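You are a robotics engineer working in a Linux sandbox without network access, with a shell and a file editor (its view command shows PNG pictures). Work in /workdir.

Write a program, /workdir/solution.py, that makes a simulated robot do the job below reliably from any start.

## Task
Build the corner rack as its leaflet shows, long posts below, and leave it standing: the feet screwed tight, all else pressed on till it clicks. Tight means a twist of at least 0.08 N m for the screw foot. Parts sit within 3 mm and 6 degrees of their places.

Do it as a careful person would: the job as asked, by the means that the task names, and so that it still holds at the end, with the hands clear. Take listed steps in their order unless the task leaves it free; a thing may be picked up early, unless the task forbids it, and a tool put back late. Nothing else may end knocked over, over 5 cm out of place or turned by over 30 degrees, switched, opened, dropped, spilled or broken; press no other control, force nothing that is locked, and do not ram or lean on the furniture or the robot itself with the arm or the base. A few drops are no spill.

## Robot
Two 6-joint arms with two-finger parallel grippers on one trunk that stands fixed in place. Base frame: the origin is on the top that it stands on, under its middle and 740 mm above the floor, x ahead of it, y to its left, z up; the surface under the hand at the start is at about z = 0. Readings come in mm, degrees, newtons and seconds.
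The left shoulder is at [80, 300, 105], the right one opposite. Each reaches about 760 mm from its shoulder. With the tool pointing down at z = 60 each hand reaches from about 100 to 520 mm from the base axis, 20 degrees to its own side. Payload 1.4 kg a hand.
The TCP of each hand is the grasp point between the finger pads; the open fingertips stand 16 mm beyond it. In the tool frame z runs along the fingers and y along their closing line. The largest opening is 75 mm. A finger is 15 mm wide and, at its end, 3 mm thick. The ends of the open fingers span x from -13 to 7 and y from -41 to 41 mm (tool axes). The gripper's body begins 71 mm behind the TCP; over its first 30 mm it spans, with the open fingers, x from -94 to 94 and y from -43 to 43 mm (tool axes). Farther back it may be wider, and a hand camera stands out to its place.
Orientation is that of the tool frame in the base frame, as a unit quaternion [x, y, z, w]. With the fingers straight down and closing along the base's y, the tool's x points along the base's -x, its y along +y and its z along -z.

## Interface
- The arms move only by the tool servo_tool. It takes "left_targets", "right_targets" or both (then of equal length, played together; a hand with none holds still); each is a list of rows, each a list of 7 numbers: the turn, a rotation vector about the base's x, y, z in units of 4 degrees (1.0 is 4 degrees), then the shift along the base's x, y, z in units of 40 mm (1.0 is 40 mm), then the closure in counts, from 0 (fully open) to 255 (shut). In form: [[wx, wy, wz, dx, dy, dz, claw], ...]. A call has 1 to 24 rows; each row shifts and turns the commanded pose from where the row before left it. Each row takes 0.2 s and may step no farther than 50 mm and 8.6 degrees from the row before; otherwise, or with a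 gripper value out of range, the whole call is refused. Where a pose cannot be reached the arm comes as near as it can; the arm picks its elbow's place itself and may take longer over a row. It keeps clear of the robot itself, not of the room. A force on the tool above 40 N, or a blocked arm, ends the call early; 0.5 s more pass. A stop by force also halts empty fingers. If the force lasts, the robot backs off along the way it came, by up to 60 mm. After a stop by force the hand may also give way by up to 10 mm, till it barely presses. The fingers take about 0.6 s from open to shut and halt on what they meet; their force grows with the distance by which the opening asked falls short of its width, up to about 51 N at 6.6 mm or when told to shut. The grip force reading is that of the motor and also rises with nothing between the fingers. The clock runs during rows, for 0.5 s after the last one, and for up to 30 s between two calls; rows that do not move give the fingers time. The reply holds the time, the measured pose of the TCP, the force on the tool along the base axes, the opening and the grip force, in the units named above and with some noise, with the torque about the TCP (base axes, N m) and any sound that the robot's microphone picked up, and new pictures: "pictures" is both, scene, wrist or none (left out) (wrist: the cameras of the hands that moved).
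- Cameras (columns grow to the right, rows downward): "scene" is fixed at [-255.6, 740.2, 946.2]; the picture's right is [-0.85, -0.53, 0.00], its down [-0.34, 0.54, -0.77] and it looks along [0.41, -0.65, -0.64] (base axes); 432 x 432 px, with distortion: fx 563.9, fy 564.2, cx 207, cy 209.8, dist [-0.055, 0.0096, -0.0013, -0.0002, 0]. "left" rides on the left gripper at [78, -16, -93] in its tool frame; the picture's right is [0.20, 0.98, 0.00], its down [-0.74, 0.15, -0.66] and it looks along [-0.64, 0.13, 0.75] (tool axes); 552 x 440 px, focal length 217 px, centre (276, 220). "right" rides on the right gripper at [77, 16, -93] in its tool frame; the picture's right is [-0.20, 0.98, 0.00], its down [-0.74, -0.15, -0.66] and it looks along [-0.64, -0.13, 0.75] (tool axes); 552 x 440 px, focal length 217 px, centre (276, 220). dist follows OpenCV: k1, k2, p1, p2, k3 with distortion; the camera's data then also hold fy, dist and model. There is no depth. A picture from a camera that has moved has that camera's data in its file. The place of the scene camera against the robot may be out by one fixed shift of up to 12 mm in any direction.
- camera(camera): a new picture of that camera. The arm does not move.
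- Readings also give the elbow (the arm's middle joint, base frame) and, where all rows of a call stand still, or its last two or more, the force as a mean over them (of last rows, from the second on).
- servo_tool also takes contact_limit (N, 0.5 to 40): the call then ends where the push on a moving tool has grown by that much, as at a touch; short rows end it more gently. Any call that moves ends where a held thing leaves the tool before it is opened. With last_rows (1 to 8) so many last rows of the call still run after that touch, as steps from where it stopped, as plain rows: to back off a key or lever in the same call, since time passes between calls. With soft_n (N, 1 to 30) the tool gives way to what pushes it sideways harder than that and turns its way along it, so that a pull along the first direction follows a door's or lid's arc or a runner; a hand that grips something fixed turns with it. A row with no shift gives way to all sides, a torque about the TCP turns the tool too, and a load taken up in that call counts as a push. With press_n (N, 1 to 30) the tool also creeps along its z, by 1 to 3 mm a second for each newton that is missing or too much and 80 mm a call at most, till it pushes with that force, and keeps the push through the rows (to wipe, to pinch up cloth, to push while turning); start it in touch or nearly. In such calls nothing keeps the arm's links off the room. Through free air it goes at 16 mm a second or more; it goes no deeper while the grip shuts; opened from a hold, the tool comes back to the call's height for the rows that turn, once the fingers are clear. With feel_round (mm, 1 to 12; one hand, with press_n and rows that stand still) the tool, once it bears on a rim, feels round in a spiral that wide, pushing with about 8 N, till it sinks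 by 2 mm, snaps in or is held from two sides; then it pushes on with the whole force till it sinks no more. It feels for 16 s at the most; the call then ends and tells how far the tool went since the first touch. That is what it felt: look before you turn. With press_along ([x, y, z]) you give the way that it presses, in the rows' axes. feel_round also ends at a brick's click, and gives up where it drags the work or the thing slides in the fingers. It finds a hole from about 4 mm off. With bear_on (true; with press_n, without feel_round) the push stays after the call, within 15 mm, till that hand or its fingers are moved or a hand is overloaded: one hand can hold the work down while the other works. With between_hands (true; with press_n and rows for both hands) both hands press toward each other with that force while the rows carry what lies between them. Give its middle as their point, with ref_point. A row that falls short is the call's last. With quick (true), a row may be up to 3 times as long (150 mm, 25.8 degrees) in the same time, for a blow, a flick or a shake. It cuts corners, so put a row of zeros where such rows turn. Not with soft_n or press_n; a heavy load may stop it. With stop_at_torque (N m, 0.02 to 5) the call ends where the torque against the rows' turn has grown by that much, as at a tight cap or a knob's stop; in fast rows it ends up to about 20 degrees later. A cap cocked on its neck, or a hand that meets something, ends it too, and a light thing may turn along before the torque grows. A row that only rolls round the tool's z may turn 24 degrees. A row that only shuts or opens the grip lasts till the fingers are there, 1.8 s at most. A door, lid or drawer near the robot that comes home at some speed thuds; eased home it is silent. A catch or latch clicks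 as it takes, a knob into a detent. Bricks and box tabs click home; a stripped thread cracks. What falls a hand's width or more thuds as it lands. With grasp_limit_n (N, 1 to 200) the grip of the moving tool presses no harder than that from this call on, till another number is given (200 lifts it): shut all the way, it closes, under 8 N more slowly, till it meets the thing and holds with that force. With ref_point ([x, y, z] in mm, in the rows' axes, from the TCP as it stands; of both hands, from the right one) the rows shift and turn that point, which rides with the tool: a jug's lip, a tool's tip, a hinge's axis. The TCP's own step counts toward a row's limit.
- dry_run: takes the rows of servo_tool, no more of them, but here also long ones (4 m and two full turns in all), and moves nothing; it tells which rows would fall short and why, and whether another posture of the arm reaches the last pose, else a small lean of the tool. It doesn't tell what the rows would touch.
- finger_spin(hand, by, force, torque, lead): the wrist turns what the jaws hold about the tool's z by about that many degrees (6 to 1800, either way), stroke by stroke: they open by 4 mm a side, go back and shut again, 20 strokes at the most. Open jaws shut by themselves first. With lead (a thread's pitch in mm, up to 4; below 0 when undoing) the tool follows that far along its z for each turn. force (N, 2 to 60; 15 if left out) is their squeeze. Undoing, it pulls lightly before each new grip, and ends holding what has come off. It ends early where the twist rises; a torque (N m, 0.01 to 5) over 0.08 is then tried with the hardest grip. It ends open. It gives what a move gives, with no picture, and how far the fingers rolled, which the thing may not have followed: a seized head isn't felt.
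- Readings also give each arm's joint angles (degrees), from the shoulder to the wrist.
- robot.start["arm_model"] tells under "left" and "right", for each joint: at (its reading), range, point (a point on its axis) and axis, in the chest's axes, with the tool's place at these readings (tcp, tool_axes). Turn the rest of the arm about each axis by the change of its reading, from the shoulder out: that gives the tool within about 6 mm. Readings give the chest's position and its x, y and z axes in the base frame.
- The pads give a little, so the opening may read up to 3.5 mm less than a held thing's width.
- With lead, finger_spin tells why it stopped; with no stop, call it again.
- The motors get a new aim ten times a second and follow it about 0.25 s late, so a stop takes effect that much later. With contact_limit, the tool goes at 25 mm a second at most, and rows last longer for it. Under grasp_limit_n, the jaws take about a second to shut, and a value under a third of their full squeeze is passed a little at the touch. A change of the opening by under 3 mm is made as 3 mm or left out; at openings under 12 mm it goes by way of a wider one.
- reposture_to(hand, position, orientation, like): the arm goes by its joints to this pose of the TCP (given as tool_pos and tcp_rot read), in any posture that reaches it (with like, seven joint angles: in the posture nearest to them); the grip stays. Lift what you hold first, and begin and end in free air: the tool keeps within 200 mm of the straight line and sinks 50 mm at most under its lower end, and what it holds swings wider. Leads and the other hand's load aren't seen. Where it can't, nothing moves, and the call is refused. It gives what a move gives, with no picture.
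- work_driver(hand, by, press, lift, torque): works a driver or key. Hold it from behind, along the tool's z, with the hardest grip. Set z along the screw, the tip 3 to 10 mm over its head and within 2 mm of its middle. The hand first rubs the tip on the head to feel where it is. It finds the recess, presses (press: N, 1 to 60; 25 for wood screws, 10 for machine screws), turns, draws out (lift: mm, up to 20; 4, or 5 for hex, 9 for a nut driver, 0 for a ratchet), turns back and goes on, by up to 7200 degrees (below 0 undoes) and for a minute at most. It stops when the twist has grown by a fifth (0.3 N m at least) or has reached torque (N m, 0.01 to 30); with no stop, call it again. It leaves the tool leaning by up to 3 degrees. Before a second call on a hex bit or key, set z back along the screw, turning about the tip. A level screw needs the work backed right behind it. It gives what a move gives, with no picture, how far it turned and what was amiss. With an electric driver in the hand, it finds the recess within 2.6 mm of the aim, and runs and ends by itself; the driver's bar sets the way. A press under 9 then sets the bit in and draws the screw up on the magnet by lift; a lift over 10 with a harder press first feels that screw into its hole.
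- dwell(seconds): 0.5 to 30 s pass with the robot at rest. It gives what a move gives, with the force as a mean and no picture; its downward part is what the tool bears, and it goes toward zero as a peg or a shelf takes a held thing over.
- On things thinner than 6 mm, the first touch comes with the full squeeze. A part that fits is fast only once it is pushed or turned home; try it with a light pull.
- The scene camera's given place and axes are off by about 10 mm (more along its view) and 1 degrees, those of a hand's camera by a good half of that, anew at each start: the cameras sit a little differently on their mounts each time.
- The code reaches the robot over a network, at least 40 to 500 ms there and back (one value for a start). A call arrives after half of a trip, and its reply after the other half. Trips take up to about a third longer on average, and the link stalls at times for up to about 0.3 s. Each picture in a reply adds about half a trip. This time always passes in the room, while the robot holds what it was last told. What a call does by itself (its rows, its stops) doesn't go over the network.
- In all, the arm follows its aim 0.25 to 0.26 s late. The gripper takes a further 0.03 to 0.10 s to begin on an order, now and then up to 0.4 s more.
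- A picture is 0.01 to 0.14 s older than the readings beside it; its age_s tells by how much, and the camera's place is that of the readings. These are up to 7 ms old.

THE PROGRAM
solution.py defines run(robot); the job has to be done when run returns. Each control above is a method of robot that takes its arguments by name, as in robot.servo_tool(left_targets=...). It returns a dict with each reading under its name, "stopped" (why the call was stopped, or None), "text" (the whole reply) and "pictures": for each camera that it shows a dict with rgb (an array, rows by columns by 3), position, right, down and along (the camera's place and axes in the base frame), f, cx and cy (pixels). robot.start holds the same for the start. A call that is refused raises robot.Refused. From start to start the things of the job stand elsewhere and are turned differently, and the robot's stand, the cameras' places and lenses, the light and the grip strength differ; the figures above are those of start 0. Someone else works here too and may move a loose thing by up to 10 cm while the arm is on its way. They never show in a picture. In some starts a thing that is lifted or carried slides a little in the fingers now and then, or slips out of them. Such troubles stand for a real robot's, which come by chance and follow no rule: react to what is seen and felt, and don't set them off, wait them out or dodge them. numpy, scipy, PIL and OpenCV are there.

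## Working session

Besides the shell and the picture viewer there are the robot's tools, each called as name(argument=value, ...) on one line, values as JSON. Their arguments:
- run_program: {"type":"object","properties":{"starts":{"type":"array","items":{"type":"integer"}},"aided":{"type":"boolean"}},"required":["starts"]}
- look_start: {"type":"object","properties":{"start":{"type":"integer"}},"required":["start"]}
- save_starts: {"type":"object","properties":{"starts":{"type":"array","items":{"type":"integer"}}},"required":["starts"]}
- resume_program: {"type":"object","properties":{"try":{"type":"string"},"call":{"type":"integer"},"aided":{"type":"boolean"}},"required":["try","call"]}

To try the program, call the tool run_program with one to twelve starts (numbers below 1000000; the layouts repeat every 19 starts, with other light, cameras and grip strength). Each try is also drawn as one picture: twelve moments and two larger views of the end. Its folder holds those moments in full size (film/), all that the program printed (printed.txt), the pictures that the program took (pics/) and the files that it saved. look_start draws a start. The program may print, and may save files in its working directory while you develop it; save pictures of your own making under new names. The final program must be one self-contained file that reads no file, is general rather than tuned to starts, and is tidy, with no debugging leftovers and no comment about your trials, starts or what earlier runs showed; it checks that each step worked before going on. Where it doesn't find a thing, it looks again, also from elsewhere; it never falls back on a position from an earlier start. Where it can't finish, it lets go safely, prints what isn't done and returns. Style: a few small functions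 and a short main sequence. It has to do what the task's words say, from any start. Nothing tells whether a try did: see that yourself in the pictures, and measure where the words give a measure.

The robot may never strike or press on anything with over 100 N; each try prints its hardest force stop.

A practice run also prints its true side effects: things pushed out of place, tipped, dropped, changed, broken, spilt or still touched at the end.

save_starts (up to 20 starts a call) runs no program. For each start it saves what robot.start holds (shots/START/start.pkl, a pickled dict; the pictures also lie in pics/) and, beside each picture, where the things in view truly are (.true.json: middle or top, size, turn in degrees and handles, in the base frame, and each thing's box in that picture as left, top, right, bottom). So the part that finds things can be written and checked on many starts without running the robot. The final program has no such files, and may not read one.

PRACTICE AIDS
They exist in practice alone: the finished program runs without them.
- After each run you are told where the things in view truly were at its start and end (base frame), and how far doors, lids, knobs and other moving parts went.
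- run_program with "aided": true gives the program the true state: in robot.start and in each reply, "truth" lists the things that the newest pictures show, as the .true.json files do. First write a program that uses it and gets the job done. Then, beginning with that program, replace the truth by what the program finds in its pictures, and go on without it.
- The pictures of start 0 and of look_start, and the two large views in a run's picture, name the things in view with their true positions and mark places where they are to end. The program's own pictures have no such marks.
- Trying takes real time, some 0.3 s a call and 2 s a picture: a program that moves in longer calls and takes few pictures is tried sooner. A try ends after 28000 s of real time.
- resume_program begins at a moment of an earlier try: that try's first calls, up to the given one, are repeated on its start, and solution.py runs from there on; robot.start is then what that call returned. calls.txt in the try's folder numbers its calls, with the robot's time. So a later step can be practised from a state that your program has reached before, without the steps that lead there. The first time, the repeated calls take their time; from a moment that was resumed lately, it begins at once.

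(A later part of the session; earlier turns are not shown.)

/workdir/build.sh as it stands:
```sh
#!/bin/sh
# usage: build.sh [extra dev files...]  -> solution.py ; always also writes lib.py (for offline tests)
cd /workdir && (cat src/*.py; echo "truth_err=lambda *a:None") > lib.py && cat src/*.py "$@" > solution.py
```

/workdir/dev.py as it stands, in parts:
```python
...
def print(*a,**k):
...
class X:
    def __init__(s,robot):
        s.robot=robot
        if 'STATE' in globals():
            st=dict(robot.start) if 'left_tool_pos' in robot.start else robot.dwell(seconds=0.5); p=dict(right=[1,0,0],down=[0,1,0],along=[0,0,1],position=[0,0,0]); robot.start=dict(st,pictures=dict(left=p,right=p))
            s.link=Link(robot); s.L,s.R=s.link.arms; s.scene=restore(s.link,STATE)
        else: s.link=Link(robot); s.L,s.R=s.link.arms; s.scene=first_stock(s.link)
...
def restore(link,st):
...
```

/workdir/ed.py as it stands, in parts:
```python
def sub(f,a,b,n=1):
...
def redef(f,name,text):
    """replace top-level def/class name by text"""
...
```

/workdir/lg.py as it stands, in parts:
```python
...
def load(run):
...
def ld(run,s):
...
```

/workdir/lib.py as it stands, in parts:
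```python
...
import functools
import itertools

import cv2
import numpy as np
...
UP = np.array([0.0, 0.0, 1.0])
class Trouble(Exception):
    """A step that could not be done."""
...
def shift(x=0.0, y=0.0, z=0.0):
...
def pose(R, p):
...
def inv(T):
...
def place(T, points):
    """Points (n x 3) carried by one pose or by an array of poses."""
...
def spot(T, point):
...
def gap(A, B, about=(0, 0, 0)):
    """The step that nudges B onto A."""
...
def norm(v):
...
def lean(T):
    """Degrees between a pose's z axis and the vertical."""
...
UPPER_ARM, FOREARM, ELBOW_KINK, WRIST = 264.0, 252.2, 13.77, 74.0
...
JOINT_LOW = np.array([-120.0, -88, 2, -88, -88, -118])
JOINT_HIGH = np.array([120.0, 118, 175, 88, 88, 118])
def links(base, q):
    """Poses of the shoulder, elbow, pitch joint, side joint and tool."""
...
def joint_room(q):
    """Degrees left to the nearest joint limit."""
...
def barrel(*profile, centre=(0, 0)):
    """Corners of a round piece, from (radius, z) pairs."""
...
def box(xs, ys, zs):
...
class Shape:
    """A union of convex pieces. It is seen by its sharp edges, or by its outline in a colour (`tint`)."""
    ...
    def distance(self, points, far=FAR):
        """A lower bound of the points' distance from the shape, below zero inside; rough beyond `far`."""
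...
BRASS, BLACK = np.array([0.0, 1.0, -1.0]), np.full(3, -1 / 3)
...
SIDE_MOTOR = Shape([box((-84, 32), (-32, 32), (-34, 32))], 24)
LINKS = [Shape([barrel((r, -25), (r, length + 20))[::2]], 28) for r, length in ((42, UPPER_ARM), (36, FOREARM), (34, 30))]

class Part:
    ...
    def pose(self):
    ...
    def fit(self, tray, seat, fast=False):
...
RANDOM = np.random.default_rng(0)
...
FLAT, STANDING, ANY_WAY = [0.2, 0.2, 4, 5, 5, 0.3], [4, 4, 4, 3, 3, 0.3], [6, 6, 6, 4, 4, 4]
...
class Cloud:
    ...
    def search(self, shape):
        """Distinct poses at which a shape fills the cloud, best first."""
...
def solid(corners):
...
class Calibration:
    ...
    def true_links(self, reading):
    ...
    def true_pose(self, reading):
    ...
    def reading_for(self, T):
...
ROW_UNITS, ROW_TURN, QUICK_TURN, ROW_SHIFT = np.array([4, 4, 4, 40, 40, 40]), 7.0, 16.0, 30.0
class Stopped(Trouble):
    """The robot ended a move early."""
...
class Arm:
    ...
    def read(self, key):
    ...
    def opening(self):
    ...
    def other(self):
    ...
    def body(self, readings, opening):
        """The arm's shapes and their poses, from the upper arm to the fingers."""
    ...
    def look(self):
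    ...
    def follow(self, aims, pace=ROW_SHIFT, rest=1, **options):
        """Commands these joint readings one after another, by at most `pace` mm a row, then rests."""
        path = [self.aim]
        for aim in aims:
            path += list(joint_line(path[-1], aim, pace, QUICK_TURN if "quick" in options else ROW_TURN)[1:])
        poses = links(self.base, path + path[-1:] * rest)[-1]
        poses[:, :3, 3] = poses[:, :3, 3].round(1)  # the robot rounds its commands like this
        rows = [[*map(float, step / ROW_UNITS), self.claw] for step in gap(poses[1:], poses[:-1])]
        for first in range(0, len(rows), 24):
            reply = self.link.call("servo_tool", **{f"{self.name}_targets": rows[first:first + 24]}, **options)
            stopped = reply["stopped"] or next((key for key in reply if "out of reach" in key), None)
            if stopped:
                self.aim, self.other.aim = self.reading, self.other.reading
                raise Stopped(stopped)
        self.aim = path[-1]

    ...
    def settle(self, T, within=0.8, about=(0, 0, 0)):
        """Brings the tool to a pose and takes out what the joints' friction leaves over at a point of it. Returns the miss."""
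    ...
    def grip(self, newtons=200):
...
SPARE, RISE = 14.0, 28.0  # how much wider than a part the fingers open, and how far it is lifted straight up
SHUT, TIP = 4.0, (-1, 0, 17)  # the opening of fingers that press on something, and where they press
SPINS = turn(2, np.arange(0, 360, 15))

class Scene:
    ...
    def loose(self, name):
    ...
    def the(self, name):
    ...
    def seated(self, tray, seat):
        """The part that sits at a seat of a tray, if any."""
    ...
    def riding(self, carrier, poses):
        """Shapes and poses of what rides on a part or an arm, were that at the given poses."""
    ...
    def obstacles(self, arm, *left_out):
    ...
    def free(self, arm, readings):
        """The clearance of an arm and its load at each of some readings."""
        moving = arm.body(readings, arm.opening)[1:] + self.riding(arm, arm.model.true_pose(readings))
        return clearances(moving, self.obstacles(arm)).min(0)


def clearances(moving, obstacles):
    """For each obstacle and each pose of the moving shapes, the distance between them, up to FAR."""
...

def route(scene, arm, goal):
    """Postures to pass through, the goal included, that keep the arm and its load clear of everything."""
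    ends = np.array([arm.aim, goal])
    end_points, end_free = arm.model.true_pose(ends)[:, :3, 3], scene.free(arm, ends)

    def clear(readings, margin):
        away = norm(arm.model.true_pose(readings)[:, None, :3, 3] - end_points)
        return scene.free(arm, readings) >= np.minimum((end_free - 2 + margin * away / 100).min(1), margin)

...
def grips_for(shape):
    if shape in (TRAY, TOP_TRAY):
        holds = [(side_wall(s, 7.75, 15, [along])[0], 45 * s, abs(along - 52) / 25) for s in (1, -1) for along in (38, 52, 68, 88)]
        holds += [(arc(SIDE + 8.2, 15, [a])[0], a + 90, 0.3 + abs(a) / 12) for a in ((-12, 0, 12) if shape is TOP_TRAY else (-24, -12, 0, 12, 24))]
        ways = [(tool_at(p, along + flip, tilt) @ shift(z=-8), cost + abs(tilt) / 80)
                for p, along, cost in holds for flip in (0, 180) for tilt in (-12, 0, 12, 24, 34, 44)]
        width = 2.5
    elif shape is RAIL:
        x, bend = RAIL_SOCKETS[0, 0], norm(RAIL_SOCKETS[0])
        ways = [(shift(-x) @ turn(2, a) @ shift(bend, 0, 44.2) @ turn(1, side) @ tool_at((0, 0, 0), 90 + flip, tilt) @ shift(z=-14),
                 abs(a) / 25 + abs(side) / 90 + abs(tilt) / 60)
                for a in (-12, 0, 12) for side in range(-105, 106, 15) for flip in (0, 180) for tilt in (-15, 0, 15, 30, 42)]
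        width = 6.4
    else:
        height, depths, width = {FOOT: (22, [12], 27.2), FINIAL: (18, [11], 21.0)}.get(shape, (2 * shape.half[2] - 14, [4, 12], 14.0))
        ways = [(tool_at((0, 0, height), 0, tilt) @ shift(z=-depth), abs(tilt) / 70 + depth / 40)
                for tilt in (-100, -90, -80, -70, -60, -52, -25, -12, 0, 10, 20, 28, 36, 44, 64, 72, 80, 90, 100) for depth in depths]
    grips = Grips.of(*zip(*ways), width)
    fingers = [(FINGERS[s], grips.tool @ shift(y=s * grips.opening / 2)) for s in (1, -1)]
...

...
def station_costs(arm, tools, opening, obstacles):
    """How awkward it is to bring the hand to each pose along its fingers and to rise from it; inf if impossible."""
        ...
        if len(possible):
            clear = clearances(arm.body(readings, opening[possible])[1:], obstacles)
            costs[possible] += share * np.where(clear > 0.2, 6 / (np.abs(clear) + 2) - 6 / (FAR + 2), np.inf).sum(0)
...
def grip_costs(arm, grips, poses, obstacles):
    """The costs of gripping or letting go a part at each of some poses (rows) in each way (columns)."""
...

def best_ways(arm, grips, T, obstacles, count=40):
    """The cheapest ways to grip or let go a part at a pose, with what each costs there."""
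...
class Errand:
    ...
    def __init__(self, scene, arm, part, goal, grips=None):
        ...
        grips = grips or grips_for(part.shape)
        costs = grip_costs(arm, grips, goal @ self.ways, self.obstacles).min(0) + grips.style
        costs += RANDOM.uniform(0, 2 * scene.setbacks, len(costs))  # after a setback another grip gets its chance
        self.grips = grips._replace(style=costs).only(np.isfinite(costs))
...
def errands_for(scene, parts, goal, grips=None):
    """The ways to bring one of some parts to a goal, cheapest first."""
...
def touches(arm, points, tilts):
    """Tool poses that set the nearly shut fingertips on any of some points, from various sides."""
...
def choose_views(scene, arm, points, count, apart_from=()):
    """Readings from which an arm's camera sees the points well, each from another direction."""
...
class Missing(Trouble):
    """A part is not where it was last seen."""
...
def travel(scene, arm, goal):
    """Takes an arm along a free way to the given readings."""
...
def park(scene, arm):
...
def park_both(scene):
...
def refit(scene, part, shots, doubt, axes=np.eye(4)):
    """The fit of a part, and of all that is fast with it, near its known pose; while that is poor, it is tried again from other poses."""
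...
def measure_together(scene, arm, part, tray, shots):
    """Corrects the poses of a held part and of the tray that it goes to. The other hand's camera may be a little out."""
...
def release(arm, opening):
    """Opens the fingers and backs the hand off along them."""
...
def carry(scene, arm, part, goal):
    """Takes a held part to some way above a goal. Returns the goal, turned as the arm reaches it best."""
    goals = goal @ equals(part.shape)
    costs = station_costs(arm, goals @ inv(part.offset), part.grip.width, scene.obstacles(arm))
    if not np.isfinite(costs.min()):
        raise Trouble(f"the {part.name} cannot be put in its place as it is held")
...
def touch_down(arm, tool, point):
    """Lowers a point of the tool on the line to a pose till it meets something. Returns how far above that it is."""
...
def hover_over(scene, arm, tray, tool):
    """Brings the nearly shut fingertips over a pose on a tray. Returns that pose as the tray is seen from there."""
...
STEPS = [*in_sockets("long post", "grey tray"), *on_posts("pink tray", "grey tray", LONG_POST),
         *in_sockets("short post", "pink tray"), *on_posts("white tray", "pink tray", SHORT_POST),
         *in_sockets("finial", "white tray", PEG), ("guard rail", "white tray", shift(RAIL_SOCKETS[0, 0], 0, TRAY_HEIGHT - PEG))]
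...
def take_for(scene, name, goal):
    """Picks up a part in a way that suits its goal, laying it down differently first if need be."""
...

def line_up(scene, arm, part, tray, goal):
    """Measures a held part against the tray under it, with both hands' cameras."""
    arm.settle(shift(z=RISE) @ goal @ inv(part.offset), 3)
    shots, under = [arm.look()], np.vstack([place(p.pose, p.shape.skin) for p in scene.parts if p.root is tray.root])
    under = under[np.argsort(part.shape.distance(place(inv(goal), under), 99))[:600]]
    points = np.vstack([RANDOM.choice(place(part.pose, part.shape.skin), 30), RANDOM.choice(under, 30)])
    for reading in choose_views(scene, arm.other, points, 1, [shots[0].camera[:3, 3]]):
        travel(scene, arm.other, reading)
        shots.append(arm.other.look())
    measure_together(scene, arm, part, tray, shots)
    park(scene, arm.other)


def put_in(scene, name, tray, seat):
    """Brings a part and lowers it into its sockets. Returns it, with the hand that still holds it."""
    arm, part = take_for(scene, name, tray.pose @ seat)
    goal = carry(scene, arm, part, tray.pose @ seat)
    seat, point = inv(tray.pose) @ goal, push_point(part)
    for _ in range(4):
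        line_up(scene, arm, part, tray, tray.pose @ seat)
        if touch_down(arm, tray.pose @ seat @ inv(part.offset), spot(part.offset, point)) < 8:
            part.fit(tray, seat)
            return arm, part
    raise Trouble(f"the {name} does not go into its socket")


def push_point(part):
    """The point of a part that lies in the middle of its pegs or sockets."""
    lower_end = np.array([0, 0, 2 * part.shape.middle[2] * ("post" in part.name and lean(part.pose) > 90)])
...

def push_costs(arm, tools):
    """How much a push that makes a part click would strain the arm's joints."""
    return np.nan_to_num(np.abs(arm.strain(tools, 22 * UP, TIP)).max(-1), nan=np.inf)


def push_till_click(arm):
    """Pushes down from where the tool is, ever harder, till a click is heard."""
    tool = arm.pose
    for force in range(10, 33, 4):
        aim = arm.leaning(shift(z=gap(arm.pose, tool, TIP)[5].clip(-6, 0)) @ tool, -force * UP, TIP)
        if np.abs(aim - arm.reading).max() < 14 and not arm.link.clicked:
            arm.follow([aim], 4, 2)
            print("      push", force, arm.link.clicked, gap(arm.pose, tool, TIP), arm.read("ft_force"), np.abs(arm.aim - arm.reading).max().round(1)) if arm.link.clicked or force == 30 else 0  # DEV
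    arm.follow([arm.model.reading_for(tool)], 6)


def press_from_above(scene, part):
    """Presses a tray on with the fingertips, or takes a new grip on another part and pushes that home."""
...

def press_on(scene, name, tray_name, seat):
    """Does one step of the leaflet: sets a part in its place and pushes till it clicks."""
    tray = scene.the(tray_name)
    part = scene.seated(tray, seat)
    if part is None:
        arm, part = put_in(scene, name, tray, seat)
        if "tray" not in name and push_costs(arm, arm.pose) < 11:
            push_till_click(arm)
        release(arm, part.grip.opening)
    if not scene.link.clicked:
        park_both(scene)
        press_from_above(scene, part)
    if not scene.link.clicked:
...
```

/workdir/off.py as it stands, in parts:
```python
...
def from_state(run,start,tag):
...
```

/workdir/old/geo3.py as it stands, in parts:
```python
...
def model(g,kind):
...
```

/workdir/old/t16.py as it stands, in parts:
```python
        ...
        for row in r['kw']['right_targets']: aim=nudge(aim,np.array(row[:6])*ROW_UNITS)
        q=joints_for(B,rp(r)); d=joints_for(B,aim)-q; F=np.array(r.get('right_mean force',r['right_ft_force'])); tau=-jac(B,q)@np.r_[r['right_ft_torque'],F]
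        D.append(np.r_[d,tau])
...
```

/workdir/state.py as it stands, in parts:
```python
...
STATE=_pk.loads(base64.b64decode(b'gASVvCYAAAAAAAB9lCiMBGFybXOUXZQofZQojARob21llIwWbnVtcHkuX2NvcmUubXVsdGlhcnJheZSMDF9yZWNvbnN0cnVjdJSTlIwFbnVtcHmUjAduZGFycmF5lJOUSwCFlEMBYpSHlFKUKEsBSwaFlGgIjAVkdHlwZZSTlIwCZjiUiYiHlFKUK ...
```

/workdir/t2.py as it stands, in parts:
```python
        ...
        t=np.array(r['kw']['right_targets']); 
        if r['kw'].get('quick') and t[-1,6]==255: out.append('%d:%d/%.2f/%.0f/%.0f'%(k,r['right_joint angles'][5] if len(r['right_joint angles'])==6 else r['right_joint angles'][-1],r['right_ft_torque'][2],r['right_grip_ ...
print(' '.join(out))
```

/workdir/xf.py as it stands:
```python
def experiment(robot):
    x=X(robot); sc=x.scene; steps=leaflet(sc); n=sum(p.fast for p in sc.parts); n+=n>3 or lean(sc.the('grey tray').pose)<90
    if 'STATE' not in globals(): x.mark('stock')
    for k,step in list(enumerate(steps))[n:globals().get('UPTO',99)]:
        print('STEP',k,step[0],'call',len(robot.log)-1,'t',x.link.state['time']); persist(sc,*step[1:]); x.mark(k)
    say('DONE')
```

```bash
cd /workdir && cat > /tmp/a.py <<'E'
import sys; sys.path.insert(0,'/workdir')
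from off import *
import glob
base=[solid(barrel((55,0),(55,150),centre=(60,-300))),solid(box((-40,100),(-405,-195),(0,20)))]
rows=[]
for st in (0,1,2,3,24,25,28,32):
    sc,arms,L=from_state(32,st,'stock'); R=arms[1]; link=R.link
    wall=sc.fixtures[0]
    for k,r in enumerate(L):
        if 'right_tool_pos' not in r or 'right_targets' not in r['kw']: continue
        link.state=r; q=R.reading; b=R.body(q[None],R.opening)
        up=[(b[0][0],b[0][1][0])]
        ks=[r[x] for x in r if 'out of reach' in x]
        c=[clearances([p],up+base[:1])[:,0] for p in b[3:7]]
        w=links(R.base,q)[3][:3,3]
        # forearm
        rows.append((st,k,'body' in str(ks),'forearm' in str(r.get('stopped')),q,np.array(c),norm((w-R.base)[:2]),w[2],clearances([b[1]],[wall])[0,0],R.model.true_links(q)[1],wall[0].pieces[0][:,1].max()))
pickle.dump(rows,open('/tmp/rows.pkl','wb'))
for r in rows:
    if r[2] or r[3]: print(r[:4],r[4],r[5].ravel(),'%.0f %.0f %.0f'%r[6:9])
ok=[r for r in rows if not r[2] and not r[3]]
ok.sort(key=lambda r:r[6])
print('ok')
for r in ok[:120:6]: print(r[:2],r[4],r[5].ravel(),'%.0f %.0f %.0f'%r[6:9])
E
python3 /tmp/a.py
```

```text
(0, 704, True, False) [ 74.4 -32.7 152.2  58.9  15.5 -96. ] [25.  15.6 15.5 21.1 25.  19.8  2.  13.8] 122 185 25
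(0, 730, True, False) [ 74.7 -32.  152.2  58.3  16.5 -94.9] [25.  15.6 17.3 22.8 25.  21.3  3.5 16.4] 124 184 25
(0, 750, True, False) [ 75.3 -31.9 152.   58.5  16.2 -94. ] [25.  15.8 17.6 23.7 25.  21.7  3.8 17.3] 124 184 25
(0, 767, True, False) [  62.9  -31.   151.6   56.     8.3 -106.5] [25.  21.  20.5 21.4 25.  25.   4.9 18.5] 130 185 25
(0, 779, False, True) [ 56.4 -44.6 117.7  73.6  17.7 -61.1] [25. 25. 25. 25. 25. 25. 25. 25.] 92 360 25
(0, 808, True, False) [  61.2  -30.9  151.7   55.4    7.4 -108.6] [25.  16.2 21.1 20.6 25.  25.   5.5 18. ] 130 184 25
(0, 829, True, False) [  62.2  -31.1  151.9   56.     7.8 -107.9] [25.  19.6 19.2 19.9 25.  25.   4.9 16.5] 129 184 25
(1, 991, True, False) [-26.9 -15.  128.6  78.7 -29.8 -16.8] [ 25.   25.   25.   25.  -16.8  25.   25.   25. ] 184 245 25
(25, 1126, True, False) [  39.5  -33.7  143.7   73.6   -5.9 -110.6] [25.  25.  25.  20.8 25.  25.  -0.1  4.8] 119 223 25
(25, 1153, False, True) [  39.7  -33.7  143.    74.3   -5.8 -110.8] [25.  25.  25.  23.9 25.  25.   1.2  4.9] 120 226 25
(25, 1182, True, False) [  40.3  -33.5  143.1   74.2   -6.6 -113.1] [25.  25.  25.  23.  25.  25.   0.   4.1] 120 226 25
(25, 1205, False, True) [ 26.1 -41.2 122.6  75.  -22.5 -18.9] [25.  25.  25.  25.   5.5 25.  25.  25. ] 109 332 25
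(25, 1223, False, True) [ 37.6 -33.  116.3  81.8  -0.2  67. ] [25. 25. 25. 25. 25. 25. 25. 25.] 131 343 25
ok
(1, 866) [-36.2 -62.5 136.5  53.6 -79.2 -39.2] [25.  25.  25.  25.  12.4  0.9 25.  25. ] 63 307 25
(1, 865) [ -8.6 -67.6 145.5  20.1 -53.1  -9.1] [25.  25.  25.  25.  19.1 17.8 25.  25. ] 76 306 25
(1, 861) [ -8.2 -66.7 144.5  21.4 -52.7  -8.8] [25.  25.  25.  25.  19.5 15.7 25.  25. ] 77 308 25
(1, 853) [ -9.8 -64.6 140.9  22.5 -54.5  -8.2] [25.  25.  25.  25.  25.  17.9 25.  25. ] 78 323 25
(28, 1448) [-26.8 -53.4 153.6  58.3  12.6 -58.1] [25.   8.9  8.  13.7  9.2  2.7 -7.8  3. ] 87 209 25
(32, 1211) [ 19.4 -56.1 140.6  51.4  13.5  56.8] [25. 25. 25. 25. 25. 25. 25. 25.] 90 282 25
(25, 1236) [ 15.1 -43.2 121.8  81.3 -32.  -46.4] [25.  25.  25.  25.  19.7 25.  25.  25. ] 93 335 25
(24, 968) [ 34.1 -53.9 134.6  45.4   9.4 -36.7] [25.  25.  25.  25.  23.  24.9 25.  25. ] 99 316 25
(28, 1360) [-19.5 -43.9 127.8  73.8   3.6 -31.1] [25.  25.  25.  25.  19.9 25.  25.  25. ] 102 313 25
(0, 760) [  57.6  -43.7  135.    72.6   10.7 -100.9] [25.  25.  25.  25.  25.  25.  25.  19.2] 105 279 25
(28, 1314) [-29.4 -47.2 154.8  50.   10.3 -48.3] [25.  21.9 21.9 18.3  9.   4.3  3.2 11.8] 106 199 25
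(3, 929) [ 64.3 -47.2 131.5  60.2  -1.2 -58. ] [25.  25.  25.  25.  25.  25.  25.  24.7] 107 308 25
(3, 932) [ 98.1 -45.4 131.2  64.5  28.3 -22. ] [25. 25. 25. 25. 22. 25. 25. 25.] 109 304 25
(25, 1296) [ -2.3 -57.1 168.2 -54.6 -79.3  34.2] [25.  25.  25.  25.  20.1 23.3 25.  25. ] 110 257 25
(24, 1132) [ 70.7 -51.8 148.5  39.7   8.6 -69.8] [25. 25. 25. 25. 25. 25. 25. 25.] 114 246 25
(0, 751) [ 30.1 -37.3 113.6  77.2   5.6 -12.6] [25. 25. 25. 25. 25. 25. 25. 25.] 117 365 25
(24, 966) [ -4.1 -48.2 144.3  46.3 -19.1  62.1] [25. 25. 25. 25. 25. 25. 25. 25.] 118 256 25
(3, 970) [ 73.9 -39.7 121.   70.5   6.6 -62. ] [25. 25. 25. 25. 25. 25. 25. 25.] 119 339 25
(25, 1124) [  39.8  -33.8  143.3   74.    -5.9 -110.5] [25.  25.  25.  22.8 25.  25.   1.1  5.1] 120 225 25
(25, 1154) [  39.7  -33.7  143.    74.3   -5.8 -110.8] [25.  25.  25.  23.9 25.  25.   1.2  4.9] 120 226 25
```

```bash
cd /workdir && for s in 2 3 24 32; do python3 v.py 32 $s 12 12 -a | head -14; done; python3 v.py 32 28 12 13 -a | head -60
```

```text
STEP 12 finial call 864 t 1759.7
== finial right [181.5 32.5 10.5] 3.9 tilt 80
 measure finial q0.81 h51 [-0.2 0.2 -0.8 -2.5 -1.8 -0. ] err -3,-1,-1
 gripped finial at 19.6 of 21.0 [0. -0.1 0.3 0.2 0.3 1.5]
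 measure finial q0.91 h20 [-0.3 0.8 0. 2. 0.6 0.9] err -1,-1,-1
the finial cannot be put in its place as it is held; trying again
 measure finial q1.00 h22 [-0.3 0.8 0.1 0.1 -0.1 -0. ] err -2,-1,-1
 down -7.0 [0.3 -0.3 -0.1 -0.4 0.9 -1.4] [1.6, 1.8, 3.1]
 measure finial q0.77 h48 [-0.2 0.3 0.3 0.4 -0.8 -0. ] err 0,-2,0
 seek: lost [] 6
== finial right [179.5 29.9 10.5] 4.5 tilt 80
 measure finial q0.85 h53 [-0.1 0.3 -0.1 -1.8 0.6 -0. ] err -2,-1,0
 gripped finial at 19.6 of 21.0 [0.2 -0.2 -0. 0.9 0.1 0.1]
 measure finial q0.95 h21 [-0.5 1.4 0.1 1.7 0.4 0.6] err -1,-2,0
STEP 12 finial call 772 t 1670.8
 relocate finial right [197.3 -414.6 10.5] [210. 52.3 10.5] [12.3 7.2 6.9 8.7 7.5]
 measure finial q0.02 h1 [-4.2 2.6 3.1 3.7 -5.3 0.2] err 4,-6,-0
the finial is not where it was; trying again
 stock finial q0.00 h0 [-0. 0. -0. 0. 0. 0.]
 seek: lost [] 9
 relocate finial right [188.4 -322.2 10.5] [134.6 31. 10.5] [9.7 10.8 7.6 7.5 7.9]
 measure finial q0.91 h62 [0.5 0.3 0.2 0.1 0.4 -0. ] err 1,-1,-1
 gripped finial at 29.4 of 31.1 [-0.2 -0.1 0.2 -0.1 0.2 0.2]
 measure finial q0.94 h16 [1.1 -0.5 -0.1 -0. 0.4 0.7] err 0,0,1
 measure finial q0.71 h12 [-0.3 -0.5 -0. 0.2 -0.1 -0.5] err -3,1,0
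 down -7.0 [0.3 -0. -0. 0.2 1.1 0.4] [1.0, 0.7, 5.3]
 measure finial q0.75 h50 [-1.4 1.2 -7.4 4.2 -8.4 0.1] err -0,-0,-0
== finial left [138.9 22.6 10.6] 5.6 tilt 72
STEP 12 finial call 889 t 1707.5
== finial left [315.9 121.1 10.5] 3.9 tilt 72
 measure finial q0.89 h58 [0.2 0.4 -0.5 -1.2 -0.5 -0. ] err -1,-0,-1
 gripped finial at 19.4 of 21.0 [0. -0.2 -0.3 0.6 0. 1. ]
 measure finial q0.88 h23 [0.4 1.5 -0.1 0.7 0. 0.8] err -1,0,0
the finial cannot be put in its place as it is held; trying again
 measure finial q0.96 h25 [0.4 1.3 -0. 0.1 -0. -0.3] err -2,-1,-1
 down -7.0 [0.1 -0.2 0. 1.1 -1.5 -0.9] [3.2, -0.8, 4.2]
 measure finial q0.81 h52 [0.2 0.3 0.4 2.6 -0.5 -0. ] err 0,1,0
 seek: lost [] 6
== finial left [318.2 118.7 10.2] 4.5 tilt 80
 measure finial q0.85 h56 [0. 0.3 -1.5 -2.5 0.2 0. ] err -2,-0,0
 gripped finial at 19.4 of 21.0 [-0. -0.3 -0.1 0.5 -0.3 0.9]
 measure finial q0.92 h22 [0.4 1.4 -0.1 1.2 -0.3 0.7] err -2,-0,-1
STEP 12 finial call 1036 t 2031.9
== finial left [293.5 112.7 10.5] 4.3 tilt 72
 measure finial q0.89 h54 [0.1 0.4 -1.6 -0.8 -0.6 -0. ] err -2,1,0
 gripped finial at 19.5 of 21.0 [-0.1 -0.1 -0.2 0.2 -0.7 0.2]
 measure finial q1.00 h23 [0.9 2.5 -0.2 0.3 0.1 0.4] err -2,1,-0
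the finial cannot be put in its place as it is held; trying again
 measure finial q0.96 h22 [0.5 1.4 -0.1 0.2 0. -0.4] err -2,0,-1
 down -7.0 [-0.2 -0.4 -0.1 0.8 -1.2 -0.8] [1.4, 0.2, 3.8]
 measure finial q0.85 h51 [0.1 0.4 -0.1 2.1 -0.4 -0. ] err -0,2,-1
 seek: lost [] 3
== finial left [294.8 111.7 10.4] 5.8 tilt 72
 measure finial q0.93 h56 [0.2 0.4 -0. -1.6 -1.7 -0. ] err -3,0,0
 gripped finial at 19.5 of 21.0 [0.2 0.1 -0.1 -1.2 1.2 0.2]
 measure finial q0.91 h21 [1. 2.6 -0.1 0.6 0. 0.3] err -2,0,-1
STEP 12 finial call 889 t 1689.5
== finial left [158.1 11.5 10.5] 4.0 tilt 72
 measure finial q0.81 h55 [0.5 -0. -3.6 -0.6 -0.1 -0.1] err -1,-1,0
 gripped finial at 19.2 of 21.0 [0.3 0.1 -0.1 -0.5 1.5 -3.1]
 measure finial q0.67 h22 [1.7 -0.1 -0.2 0.3 1.6 -1.7] err 1,0,0
 measure finial q0.87 h27 [-0.4 -0.3 -0. 0.5 -1.1 0.8] err 1,-2,-1
 together finial [(0, l, 0.85, 28, 3,-5,-0), (0, r, 0.87, 27, 1,1,-2), (1, l, 0.83, 76, 2,-3,-0), (1, r, 0.88, 427, -2,0,0)]
 [0. -0.2 0.4 0.5 -0.2 -0.7 -0.4 0.3 -1.4 1. 0.1 0.4 0.2 -0.2 1.2 -2.3 2. 1.1] 4.8
 down -4.0 [-0.6 -0.6 -0.1 -0.5 -0.8 3. ] [1.5, -0.6, 2.6]
 press finial right 8.6 tilt 35 13.682180670041411
 measure finial q0.79 h33 [0.1 0.1 0.5 0.5 5.8 0.2] err 1,5,-3
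 gripped finial at 19.6 of 21.0 [-0.3 -0. 0. -0.2 -0.7 1. ]
the finial did not click; trying again
 seek: lost [] 6
 press finial right 9.0 tilt 36 13.948355005159014
 measure finial q0.81 h35 [0.2 0.3 -0.1 0.9 0.5 -0. ] err 2,5,-3
 gripped finial at 19.2 of 21.0 [0.1 0. 0.1 0. -0.4 -0.8]
the finial did not click; trying again
 seek: lost [] 9
 press finial right 9.2 tilt 36 13.875416583081178
 measure finial q0.81 h34 [0.1 0.1 -0.3 -0.5 -1.2 -0.1] err 2,5,-3
 gripped finial at 19.6 of 21.0 [-0.1 0. 0.1 0.3 0.7 0.5]
the finial did not click; trying again
 seek: lost [] 9
 press finial right 10.1 tilt 36 13.883604681990377
 measure finial q0.81 h34 [-0. -0.1 -0.3 0.5 0.9 0. ] err 2,6,-3
 gripped finial at 19.6 of 21.0 [-0.3 0.1 -0. 0.2 0.6 -0.4]
the finial did not click; trying again
 seek: lost [] 9
 press finial right 10.5 tilt 44 14.209259235281452
 measure finial q0.78 h32 [0.1 -0.1 0.3 -0.4 3.2 0.3] err 1,8,-3
 gripped finial at 19.6 of 21.0 [0.1 -0.2 -0.1 0.2 -0.1 1.4]
the finial did not click; trying again
 seek: lost [] 9
 press finial right 10.8 tilt 45 14.347471022918834
 measure finial q0.81 h34 [-0.1 -0.3 0.3 0.5 0. 0.1] err 2,8,-2
 gripped finial at 19.6 of 21.0 [0. -0.4 0.3 -0.3 -0.7 0.9]
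 # 1127 {heard: snap}
 push 18 True [-1.2 0.3 -0.7 -0.2 -3.1 -7.9] [-1.9, 0.3, 15.9] 10.9
STEP 13 finial call 1132 t 2144.8
== finial right [466.7 -207.3 9.8] 5.0 tilt 90
 measure finial q0.74 h40 [-0.2 -0. 3.6 0.2 0.4 -0. ] err 1,0,-1
 gripped finial at 19.6 of 21.0 [0. -0.2 0.3 0.2 0.3 1. ]
 measure finial q0.81 h22 [-3.2 -0. 0.2 0.2 0.2 0.7] err 1,-0,-0
the finial cannot be put in its place as it is held; trying again
 measure finial q0.82 h23 [-2.6 -0. 0.1 0. 0. -0.6] err 1,-1,-1
 down -7.0 [-0.1 -0.2 -0.2 -1.7 -0.2 -1. ] [2.0, -0.2, 4.8]
 measure finial q0.75 h39 [0. -0.1 1.7 -2.7 -1.7 -0. ] err 0,-1,-1
 seek: lost [] 6
== finial right [466.1 -207.1 9.7] 5.2 tilt 90
 measure finial q0.63 h34 [-0.1 -0.1 0.4 -2.2 -0. 0. ] err 1,-0,-1
 gripped finial at 19.6 of 21.0 [0.2 -0.1 -0.1 0.3 -0.3 0.8]
 measure finial q0.96 h23 [-3.3 0. 0.2 0.2 0.5 1.9] err 1,0,0
the finial cannot be put in its place as it is held; trying again
 measure finial q0.81 h22 [-3.6 0. 0.1 0. 0.2 -1. ] err 1,-0,-1
 down -7.0 [0.3 -0.5 0.4 2.3 0.5 -0.6] [-0.6, 0.2, 2.3]
 measure finial q0.71 h36 [-0. 0.1 2.6 -3.3 -0.2 -0. ] err 2,-1,-0
 seek: lost [] 6
== finial right [460.6 -205.6 9.8] 7.0 tilt 100
 measure finial q0.72 h36 [-0.1 -0. 1.2 -0.8 0.2 -0. ] err 1,1,-0
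```

```bash
cd /workdir && python3 - <<'E'
from ed import *
sub('b','''LINKS = [Shape([barrel((r, -25), (r, length + 20))[::2]], 28) for r, length in ((42, UPPER_ARM), (36, FOREARM), (34, 30))]''',
'''LINKS = [Shape([barrel((50, -25), (50, UPPER_ARM + 20))[::2]], 28),
         Shape([np.vstack([box((-90, 40), (-40, 40), (-48, 30)), barrel((36, FOREARM + 20))[::2]])], 28),
         Shape([barrel((34, -25), (34, 50))[::2]], 28)]''')
sub('g','''        moving = arm.body(readings, arm.opening)[1:] + self.riding(arm, arm.model.true_pose(readings))
        return clearances(moving, self.obstacles(arm)).min(0)''','''        load = self.riding(arm, arm.model.true_pose(readings))
        return arm_clearances(arm.body(readings, arm.opening) + load, self.obstacles(arm)).min(0)''')
sub('g','''def route(scene''','''def arm_clearances(body, obstacles):
    """The clearances of an arm's body from the obstacles, and last that of its hand from its own upper arm."""
    (upper_arm, poses), back = body[0], inv(body[0][1])
    return np.vstack([clearances(body[1:], obstacles), clearances([(s, back @ T) for s, T in body[4:]], [(upper_arm, np.eye(4))])])


def route(scene''')
sub('g','''    (upper_arm, poses), back = body[0], inv(body[0][1])''','''    upper_arm, back = body[0][0], inv(body[0][1])''')
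sub('g','clear = clearances(arm.body(readings, opening[possible])[1:], obstacles)','clear = arm_clearances(arm.body(readings, opening[possible]), obstacles)')
sub('g','FINIAL: (18, [11], 21.0)','FINIAL: (20, [11], 21.0)')
sub('g','''def best_ways(''','''def push_costs(arm, tools):
    """How much the hardest push down would strain the arm at some tool poses; inf if a joint could not aim that far."""
    strain = arm.strain(tools, -PUSHES[-1] * UP, TIP)
    return np.where(joint_room(arm.model.reading_for(tools) + strain) > 0.5, np.abs(strain).max(-1) / 20, np.inf)


def best_ways(''')
sub('g','''        costs = grip_costs(arm, grips, goal @ self.ways, self.obstacles).min(0) + grips.style
''','''        costs = grip_costs(arm, grips, goal @ self.ways, self.obstacles) + grips.style
        costs = (costs + (push_costs(arm, (goal @ self.ways)[:, None] @ grips.tool) if part.shape.tint is BRASS else 0)).min(0)
''')
sub('g','''SPINS = turn''','''PUSHES = (18, 24, 30)  # newtons with which a part is pushed till it clicks
SPINS = turn''')
sub('h_sk','''    costs = station_costs(arm, goals @ inv(part.offset), part.grip.width, scene.obstacles(arm))
''','''    costs = station_costs(arm, shift(z=4) @ goals @ inv(part.offset), part.grip.width, scene.obstacles(arm))
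    costs += np.minimum(push_costs(arm, goals @ inv(part.offset)), 20) * (part.shape.tint is BRASS)
''')
redef('k','push_costs','')
redef('k','push_till_click','''
def push_till_click(arm):
    """Pushes down from where the tool is and lets up again, ever harder, till a click is heard. Returns whether it was."""
    swell = np.minimum(9 - np.abs(np.arange(-8.5, 10) * 9 / 9.5), 7) / 7
    for force in PUSHES:
        if not arm.link.clicked:
            aims = arm.model.reading_for(arm.pose) + arm.strain(arm.pose, -force * UP, TIP) * swell[:, None]
            tool = arm.pose  # DEV
            arm.follow(aims.clip(JOINT_LOW, JOINT_HIGH))
            print("      push", force, arm.link.clicked, gap(arm.pose, tool, TIP), arm.read("ft_force"), np.abs(aims - arm.reading).max().round(1))  # DEV
    return arm.link.clicked
''')
redef('k','press_from_above','''
def press_tray(scene, tray):
    """Presses a tray onto its posts with the fingertips."""
    options = []
    for arm in scene.arms:
        tools = shift(z=2) @ touches(arm, place(tray.pose, [push_point(tray)]), np.arange(0, 57, 8))
        costs = station_costs(arm, tools, SHUT, scene.obstacles(arm)) + 7 * push_costs(arm, tools)
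        costs += RANDOM.uniform(0, scene.setbacks, len(tools))
        options.append((costs.min(), arm, tools[costs.argmin()]))
    cost, arm, tool = min(options, key=lambda option: option[0])
    if not np.isfinite(cost):
        raise Trouble(f"no hand can press on the {tray.name}")
    print("   press", tray.name, arm.name, round(cost, 1), "tilt", round(180 - lean(tool)), push_costs(arm, tool))  # DEV
    touch_down(arm, hover_over(scene, arm, tray, tool), TIP)
    push_till_click(arm)
    release(arm, SHUT)
''')
redef('k','put_in','''
def put_in(scene, name, tray, seat):
    """Brings a part, lowers it into its sockets and lets it go; any but a tray only when it has clicked."""
    arm, part = take_for(scene, name, tray.pose @ seat)
    goal = carry(scene, arm, part, tray.pose @ seat)
    seat, point = inv(tray.pose) @ goal, push_point(part)
    for _ in range(4):
        line_up(scene, arm, part, tray, tray.pose @ seat)
        is_in = touch_down(arm, tray.pose @ seat @ inv(part.offset), spot(part.offset, point)) < 8
        if is_in and ("tray" in name or push_till_click(arm)):
            part.fit(tray, seat)
            release(arm, part.grip.opening)
            return part
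    raise Trouble(f"the {name} does not go into its socket")
''')
redef('k','press_on','''
def press_on(scene, name, tray_name, seat):
    """Does one step of the leaflet: sets a part in its place and pushes till it clicks."""
    tray = scene.the(tray_name)
    part = scene.seated(tray, seat) or put_in(scene, name, tray, seat)
    if not scene.link.clicked:
        park_both(scene)
        press_tray(scene, part)
    if not scene.link.clicked:
        raise Missing(part, "did not click")
    part.fit(tray, part.seat, fast=True)
''')
redef('k','line_up','''
def line_up(scene, arm, part, tray, goal):
    """Measures a held part against the tray under it, with both hands' cameras."""
    arm.settle(shift(z=RISE) @ goal @ inv(part.offset), 3)
    shots, under = [arm.look()], np.vstack([place(p.pose, p.shape.skin) for p in scene.parts if p.root is tray.root])
    under = under[np.argsort(part.shape.distance(place(inv(goal), under), 99))[:600]]
    points = np.vstack([RANDOM.choice(place(part.pose, part.shape.skin), 30), RANDOM.choice(under, 30)])
    for reading in choose_views(scene, arm.other, points, 3, [shots[0].camera[:3, 3]]):
        travel(scene, arm.other, reading)
        shots.append(arm.other.look())
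        if min(refit(scene, thing, shots[-1:], ANY_WAY).quality for thing in (part, tray)) > 0.58:
            break
    measure_together(scene, arm, part, tray, shots)
    park(scene, arm.other)
''')
E
python3 -c "
import numpy as np
print(np.minimum(9 - np.abs(np.arange(-8.5, 10) * 9 / 9.5), 7) / 7)"
grep -h together runs/032_start*/log.txt | sed 's/np.float64//g' | awk '{print}' | python3 -c "
import sys,re,collections
d=collections.defaultdict(list)
for l in sys.stdin:
    n=l.split('together')[1].split('[')[0].strip(); m=re.findall(r'\((\d), .(\w)., \(?([\d.]+)\)?, (\d+)',l)
    if len(m)==4: d[n].append([float(x[2]) for x in m])
import numpy as np
for n,v in d.items(): print(n,len(v),np.percentile(v,[10,30,50],axis=0).round(2).tolist())"
```

```text
[0.13533835 0.27067669 0.40601504 0.54135338 0.67669173 0.81203008
 0.94736842 1.         1.         1.         1.         0.94736842
 0.81203008 0.67669173 0.54135338 0.40601504 0.27067669 0.13533835
 0.        ]
foot 24 [[0.4, 0.51, 0.87, 0.73], [0.43, 0.64, 0.91, 0.8], [0.52, 0.72, 0.92, 0.88]]
long post 26 [[0.66, 0.61, 0.56, 0.66], [0.74, 0.7, 0.62, 0.7], [0.8, 0.76, 0.78, 0.75]]
short post 29 [[0.74, 0.57, 0.63, 0.68], [0.79, 0.62, 0.71, 0.71], [0.86, 0.7, 0.74, 0.75]]
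pink tray 8 [[0.72, 0.64, 0.01, 0.6], [0.75, 0.66, 0.6, 0.7], [0.8, 0.73, 0.64, 0.7]]
white tray 6 [[0.66, 0.62, 0.06, 0.55], [0.68, 0.75, 0.26, 0.63], [0.7, 0.81, 0.53, 0.66]]
finial 5 [[0.8, 0.76, 0.69, 0.66], [0.86, 0.88, 0.75, 0.67], [0.9, 0.92, 0.76, 0.68]]
```

```bash
cd /workdir && python3 - <<'E'
from ed import *
sub('k','np.minimum(9 - np.abs(np.arange(-8.5, 10) * 9 / 9.5), 7) / 7','np.interp(np.arange(19), [-1, 7, 10, 18], [0, 1, 1, 0])')
from off import *
L=ld(32,1)
print(L[954]['text'][:1500])
for k in range(950,966):
    r=L[k]
    if 'right_targets' in r['kw']:
        rows=np.array(r['kw']['right_targets']); print(k,len(rows),(rows[:,:6].sum(0)*ROW_UNITS),np.array(r['right_joint angles']),np.array(r['right_tool_pos']),r['right_ft_force'],[str(r[x])[:8]+str(r[x])[-36:] for x in r if 'out of reach' in x])
E
```

```text
time: 2099.2
left_tool_pos: [311.0, 300.1, 201.3]
left_tcp_rot: [-0.004, 0.984, -0.005, 0.18]
left_ft_force: [0.4, 0.3, -0.3]
left_ft_torque: [0.02, -0.01, 0.03]
left_gripper_width: 16.3
left_grip_force: 0.0
left_joint angles: [-0.5, -11.5, 0.0, 97.3, 73.6, 89.3, 0.1]
left_elbow: [26.9, 299.9, 363.9]
right_tool_pos: [218.4, -67.6, 244.0]
right_tcp_rot: [-0.52, 0.821, 0.108, 0.21]
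right_ft_force: [0.1, -0.5, 29.4]
right_ft_torque: [0.02, 0.09, 0.02]
right_gripper_width: 20.5
right_grip_force: 52.9
right_joint angles: [56.1, -8.0, 0.0, 85.6, 75.1, 88.4, -8.2]
right_elbow: [51.0, -314.0, 366.0]
right hand out of reach, approached as far as the arm can: row 3 (row 3: joint 4 at its end (1 is at the shoulder); short by 3.0 mm and 1.0 degrees)
right joints allow a turn about the tool's z of: [90.0, -70.0]
chest position: [0.1, 0.1, 105.0]
chest axes: [[1.0, 0.0, 0.0002], [0.0, 1.0, -0.0001], [-0.0002, 0.0001, 1.0]]
950 6 [ -3.1   1.9  -0.   -4.7  -7.5 -10.3] [56.  -7.4  0.  83.7 76.  88.4 -8.1] [219.7 -66.3 250.5] [-0.6, 2.0, 15.6] []
951 6 [-3.1  1.9 -0.  -4.9 -7.8 -8.3] [56.1 -7.3  0.  84.  75.9 88.5 -8.2] [219.3 -66.5 248.3] [-0.3, 0.2, 17.7] []
952 6 [-3.1  1.9 -0.  -5.2 -8.2 -9.2] [56.  -7.5  0.  84.9 75.5 88.4 -8.2] [219.  -67.1 245. ] [-0.1, 3.3, 23.2] []
953 6 [-3.1  1.9 -0.  -5.3 -8.4 -7.4] [56.2 -7.7  0.  85.2 75.4 88.4 -8.2] [218.4 -67.2 244.4] [0.4, 0.2, 25.7] []
954 5 [-3.1  1.9  0.  -5.2 -8.3 -5.1] [56.1 -8.   0.  85.6 75.1 88.4 -8.2] [218.4 -67.6 244. ] [0.1, -0.5, 29.4] ['row 3 (rr); short by 3.0 mm and 1.0 degrees)']
955 2 [ 0.  0. -0.  0.  0.  0.] [56.1 -8.   0.  85.6 75.1 88.4 -8.2] [218.5 -67.6 244. ] [-0.3, 0.0, 28.9] []
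956 3 [ 0.  0. -0.  0.  0.  0.] [56.1 -6.4  0.  88.1 78.6 89.1 -8.3] [210.5 -82.3 220.9] [-0.4, 1.2, 17.5] []
957 7 [ 6.  -3.5  0.3 -1.9 -4.1 53.7] [56.1 -6.5  0.  88.2 78.6 89.2 -8.3] [210.5 -82.8 221.5] [-0.2, 2.0, 18.6] ['row 1 (rr); short by 4.0 mm and 0.0 degrees)']
958 2 [ 0.  0. -0.  0.  0.  0.] [56.1 -6.4  0.  88.1 78.7 89.2 -8.3] [210.4 -83.  221.7] [0.9, 1.4, 19.1] []
959 3 [ 0.  0. -0.  0.  0.  0.] [56.2 -6.4  0.  88.1 78.8 89.3 -8.3] [210.5 -83.7 221.3] [0.1, 1.7, 19.8] []
960 5 [  0.2   0.    0.   -5.1 -10.   34.1] [56.2 -6.6  0.  88.  78.9 89.3 -8.3] [209.9 -84.1 222.2] [0.6, 1.8, 18.8] ['row 1 (rr); short by 9.0 mm and 0.0 degrees)']
961 16 [   8.6    8.2  -63.3  101.2 -216.5  -22.2] [55.7 -6.9  0.  87.8 79.1 88.7 -8.5] [210.  -85.3 224.2] [-2.4, 2.9, 18.6] ['row 1 (r); short by 17.0 mm and 4.0 degrees)']
962 19 [  13.6    3.5  -62.3  101.1 -215.3  -24.2] [ 53.9  -7.8   0.   87.7  83.   88.6 -14.6] [ 209.9 -106.4  226.3] [0.6, 4.3, 5.7] ['row 2 (r); short by 12.0 mm and 3.0 degrees)']
963 2 [-0. -0. -0.  0.  0.  0.] [ 53.9  -7.8   0.   87.7  83.3  88.6 -14.6] [ 209.3 -107.1  226.1] [0.2, 4.3, 6.1] []
964 5 [ 0.1 -0.  -0.1 -3.7 -8.9 34.6] [ 53.8  -8.    0.   87.7  84.2  88.7 -14.7] [ 207.6 -111.   226.8] [0.4, 6.0, 8.4] ['row 1 (rr); short by 8.0 mm and 0.0 degrees)']
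965 17 [  17.2    3.4  -66.8  103.5 -189.6  -26.8] [-2.5 -9.1  0.  96.4 76.9 90.9 -4.7] [ 302.9 -316.5  194.4] [0.3, 0.4, 0.3] []
```

```bash
cd /workdir && python3 - <<'E'
from ed import *
sub('f','''            stopped = reply["stopped"] or next((key for key in reply if "out of reach" in key), None)
            if stopped:
                self.aim, self.other.aim = self.reading, self.other.reading
                raise Stopped(stopped)
''','''            if reply["stopped"]:
                self.aim, self.other.aim = self.reading, self.other.reading
                raise Stopped(reply["stopped"])
            short = re.search(r"out of reach.*?row (\\d+).*", reply["text"])
            if short:
                self.aim = path[min(first + int(short[1]), len(path) - 1)]
                raise Stopped(short[0])
''')
sub('a','import itertools\n','import itertools\nimport re\n')
E
cat > x9.py <<'E'
E
python3 st.py runs/032_start2 11 && ./build.sh dev.py state.py xf.py && python3 - <<'E'
from off import *
import time
for st in (0,1,2,3,24,25,28,32):
    sc,arms,L=from_state(32,st,'11'); t=time.time()
    out=[]
    for name,tn,seat in STEPS[8:]:
        es=errands_for(sc,sc.loose(name),sc.the(tn).pose@seat); e=es[0]
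        out.append((round(e.cost,1),round(min(map(detour_cost,es)),1),e.arm.name[0]))
        e.part.fit(sc.the(tn),seat)
    print(st,np.array([o[:2] for o in out]).ravel(),round(time.time()-t))
E
```

```text
0 [ inf 11.8  inf 11.4  inf 11.2  inf 10.1] 2
1 [ inf 12.3  inf 11.5  inf 11.4  8.3 10.3] 2
2 [ 4.8 11.3  inf 11.5  inf 11.5  4.5  inf] 2
3 [ inf 11.3  5.9 11.5  inf 11.5  3.2  inf] 2
24 [ 4.8 11.2  inf 11.5  inf 11.4  2.1  inf] 2
25 [ inf 12.   inf 11.3  inf 11.3  inf 10.4] 2
28 [ 5.4 11.4  6.  11.5  inf 11.5  3.   inf] 2
32 [ 5.2 11.2  inf 12.   inf 11.7  3.   inf] 1
```

```bash
cd /workdir && cat > st.py <<'E'
# usage: st.py run:start:tag ...  -> state.py (embedded states for resume_program, chosen by the robot's time)
import sys,base64,pickle,re
S=[]
for a in sys.argv[1:]:
    run,start,tag=a.split(':'); d=f'runs/{int(run):03d}_start{start}'
    st=pickle.load(open(f'{d}/state_{tag}.pkl','rb')); k=int(re.search(r'MARK %s call (\d+)'%tag,open(d+'/log.txt').read())[1])
    L=pickle.load(open(d+'/log.pkl','rb')); st['time']=next(L[j]['time'] for j in range(k,-1,-1) if 'time' in L[j]); S.append(st)
    lines=[l for l in open(d+'/calls.txt')]; n=[l for l in lines if re.match(r'\s*\d+',l)]
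    print(d,'call',k+len(n)-(len(L)-1),'time',st['time'])
open('state.py','w').write("import base64\nSTATES=_pk.loads(base64.b64decode(%r))\n"%base64.b64encode(pickle.dumps(S)))
E
python3 - <<'E'
from ed import *
sub('dev.py',"if 'STATE' in globals():\n","if 'STATES' in globals():\n")
sub('dev.py',"s.scene=restore(s.link,STATE)","s.scene=restore(s.link,min(STATES,key=lambda d:abs(d['time']-st['time'])))")
sub('xf.py',"'STATE' not in","'STATES' not in")
E
head -3 runs/032_start2/calls.txt; tail -2 runs/032_start2/calls.txt; python3 st.py 32:0:11 32:1:11 32:2:11 32:3:11 32:24:11 32:25:11 32:28:11 32:32:11 && ./build.sh dev.py state.py xf.py; ls runs | tail -3
```

```text
1 2.1 s servo_tool
2 4.3 s servo_tool
3 9.8 s servo_tool
1172 2349.6 s servo_tool
1173 2349.8 s camera
runs/032_start0 call 693 time 1616.7
runs/032_start1 call 802 time 1770.8
runs/032_start2 call 864 time 1759.7
runs/032_start3 call 772 time 1670.8
runs/032_start24 call 889 time 1707.5
runs/032_start25 call 1122 time 2859.3
runs/032_start28 call 889 time 1689.5
runs/032_start32 call 1036 time 2031.9
032_start28
032_start3
032_start32
```

resume_program(try="032_start2", call=864, aided=true)

```text
start 2: the program ran to its end; ended at 2660 s after 408 calls; force stops 0; side effects: none; picture: runs/033_start2/film.png
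truly, at the start (base frame, mm): grey corner tray middle [365.0, -65.0, 15.0], turned 86.0 degrees; screw foot middle [270.0, -254.0, 23.0], turned -90.0 degrees; screw foot middle [270.0, -310.0, 23.0], turned -90.0 degrees; screw foot middle [270.0, -366.0, 23.0], turned -90.0 degrees; long post middle [438.0, -254.0, 59.0], turned -90.0 degrees; long post middle [438.0, -310.0, 59.0], turned -90.0 degrees; long post middle [438.0, -366.0, 59.0], turned -90.0 degrees; pink corner tray middle [209.0, 153.0, 15.0], turned 168.0 degrees; short post middle [382.0, -254.0, 43.0], turned -90.0 degrees; short post middle [382.0, -310.0, 43.0], turned -90.0 degrees; short post middle [382.0, -366.0, 43.0], turned -90.0 degrees; white corner tray middle [447.0, 186.0, 15.0], turned -101.0 degrees; post finial middle [215.0, -210.0, 11.0], turned 80.0 degrees; post finial middle [244.0, -46.0, 11.0], turned 124.0 degrees; post finial middle [322.0, -437.0, 11.0], turned -102.0 degrees; guard rail middle [515.0, -363.0, 15.0], turned -144.0 degrees
truly, at the end (base frame, mm): grey corner tray middle [424.0, -57.0, 31.0], turned -149.0 degrees; screw foot middle [332.0, -80.0, 14.0], turned -116.0 degrees; screw foot middle [457.0, -111.0, 14.0], turned -141.0 degrees; long post middle [457.0, -111.0, 86.0], turned -44.0 degrees; long post middle [332.0, -80.0, 86.0], turned -44.0 degrees; long post middle [488.0, 13.0, 86.0], turned -73.0 degrees; pink corner tray middle [424.0, -57.0, 141.0], turned -149.0 degrees; short post middle [488.0, 13.0, 180.0], turned -103.0 degrees; short post middle [332.0, -80.0, 180.0], turned -58.0 degrees; short post middle [457.0, -111.0, 181.0], turned -57.0 degrees; white corner tray middle [424.0, -57.0, 220.0], turned -149.0 degrees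; post finial middle [332.0, -80.0, 239.0], turned -74.0 degrees; post finial middle [457.0, -111.0, 239.0], turned -76.0 degrees; post finial middle [488.0, 13.0, 239.0], turned 145.0 degrees; guard rail middle [395.0, -9.0, 246.0], turned -149.0 degrees; post block middle [375.0, -310.0, 11.0], turned -90.0 degrees
12 41; 13 126; 14 302; 15 408; DONE
calls 409 real 495
```

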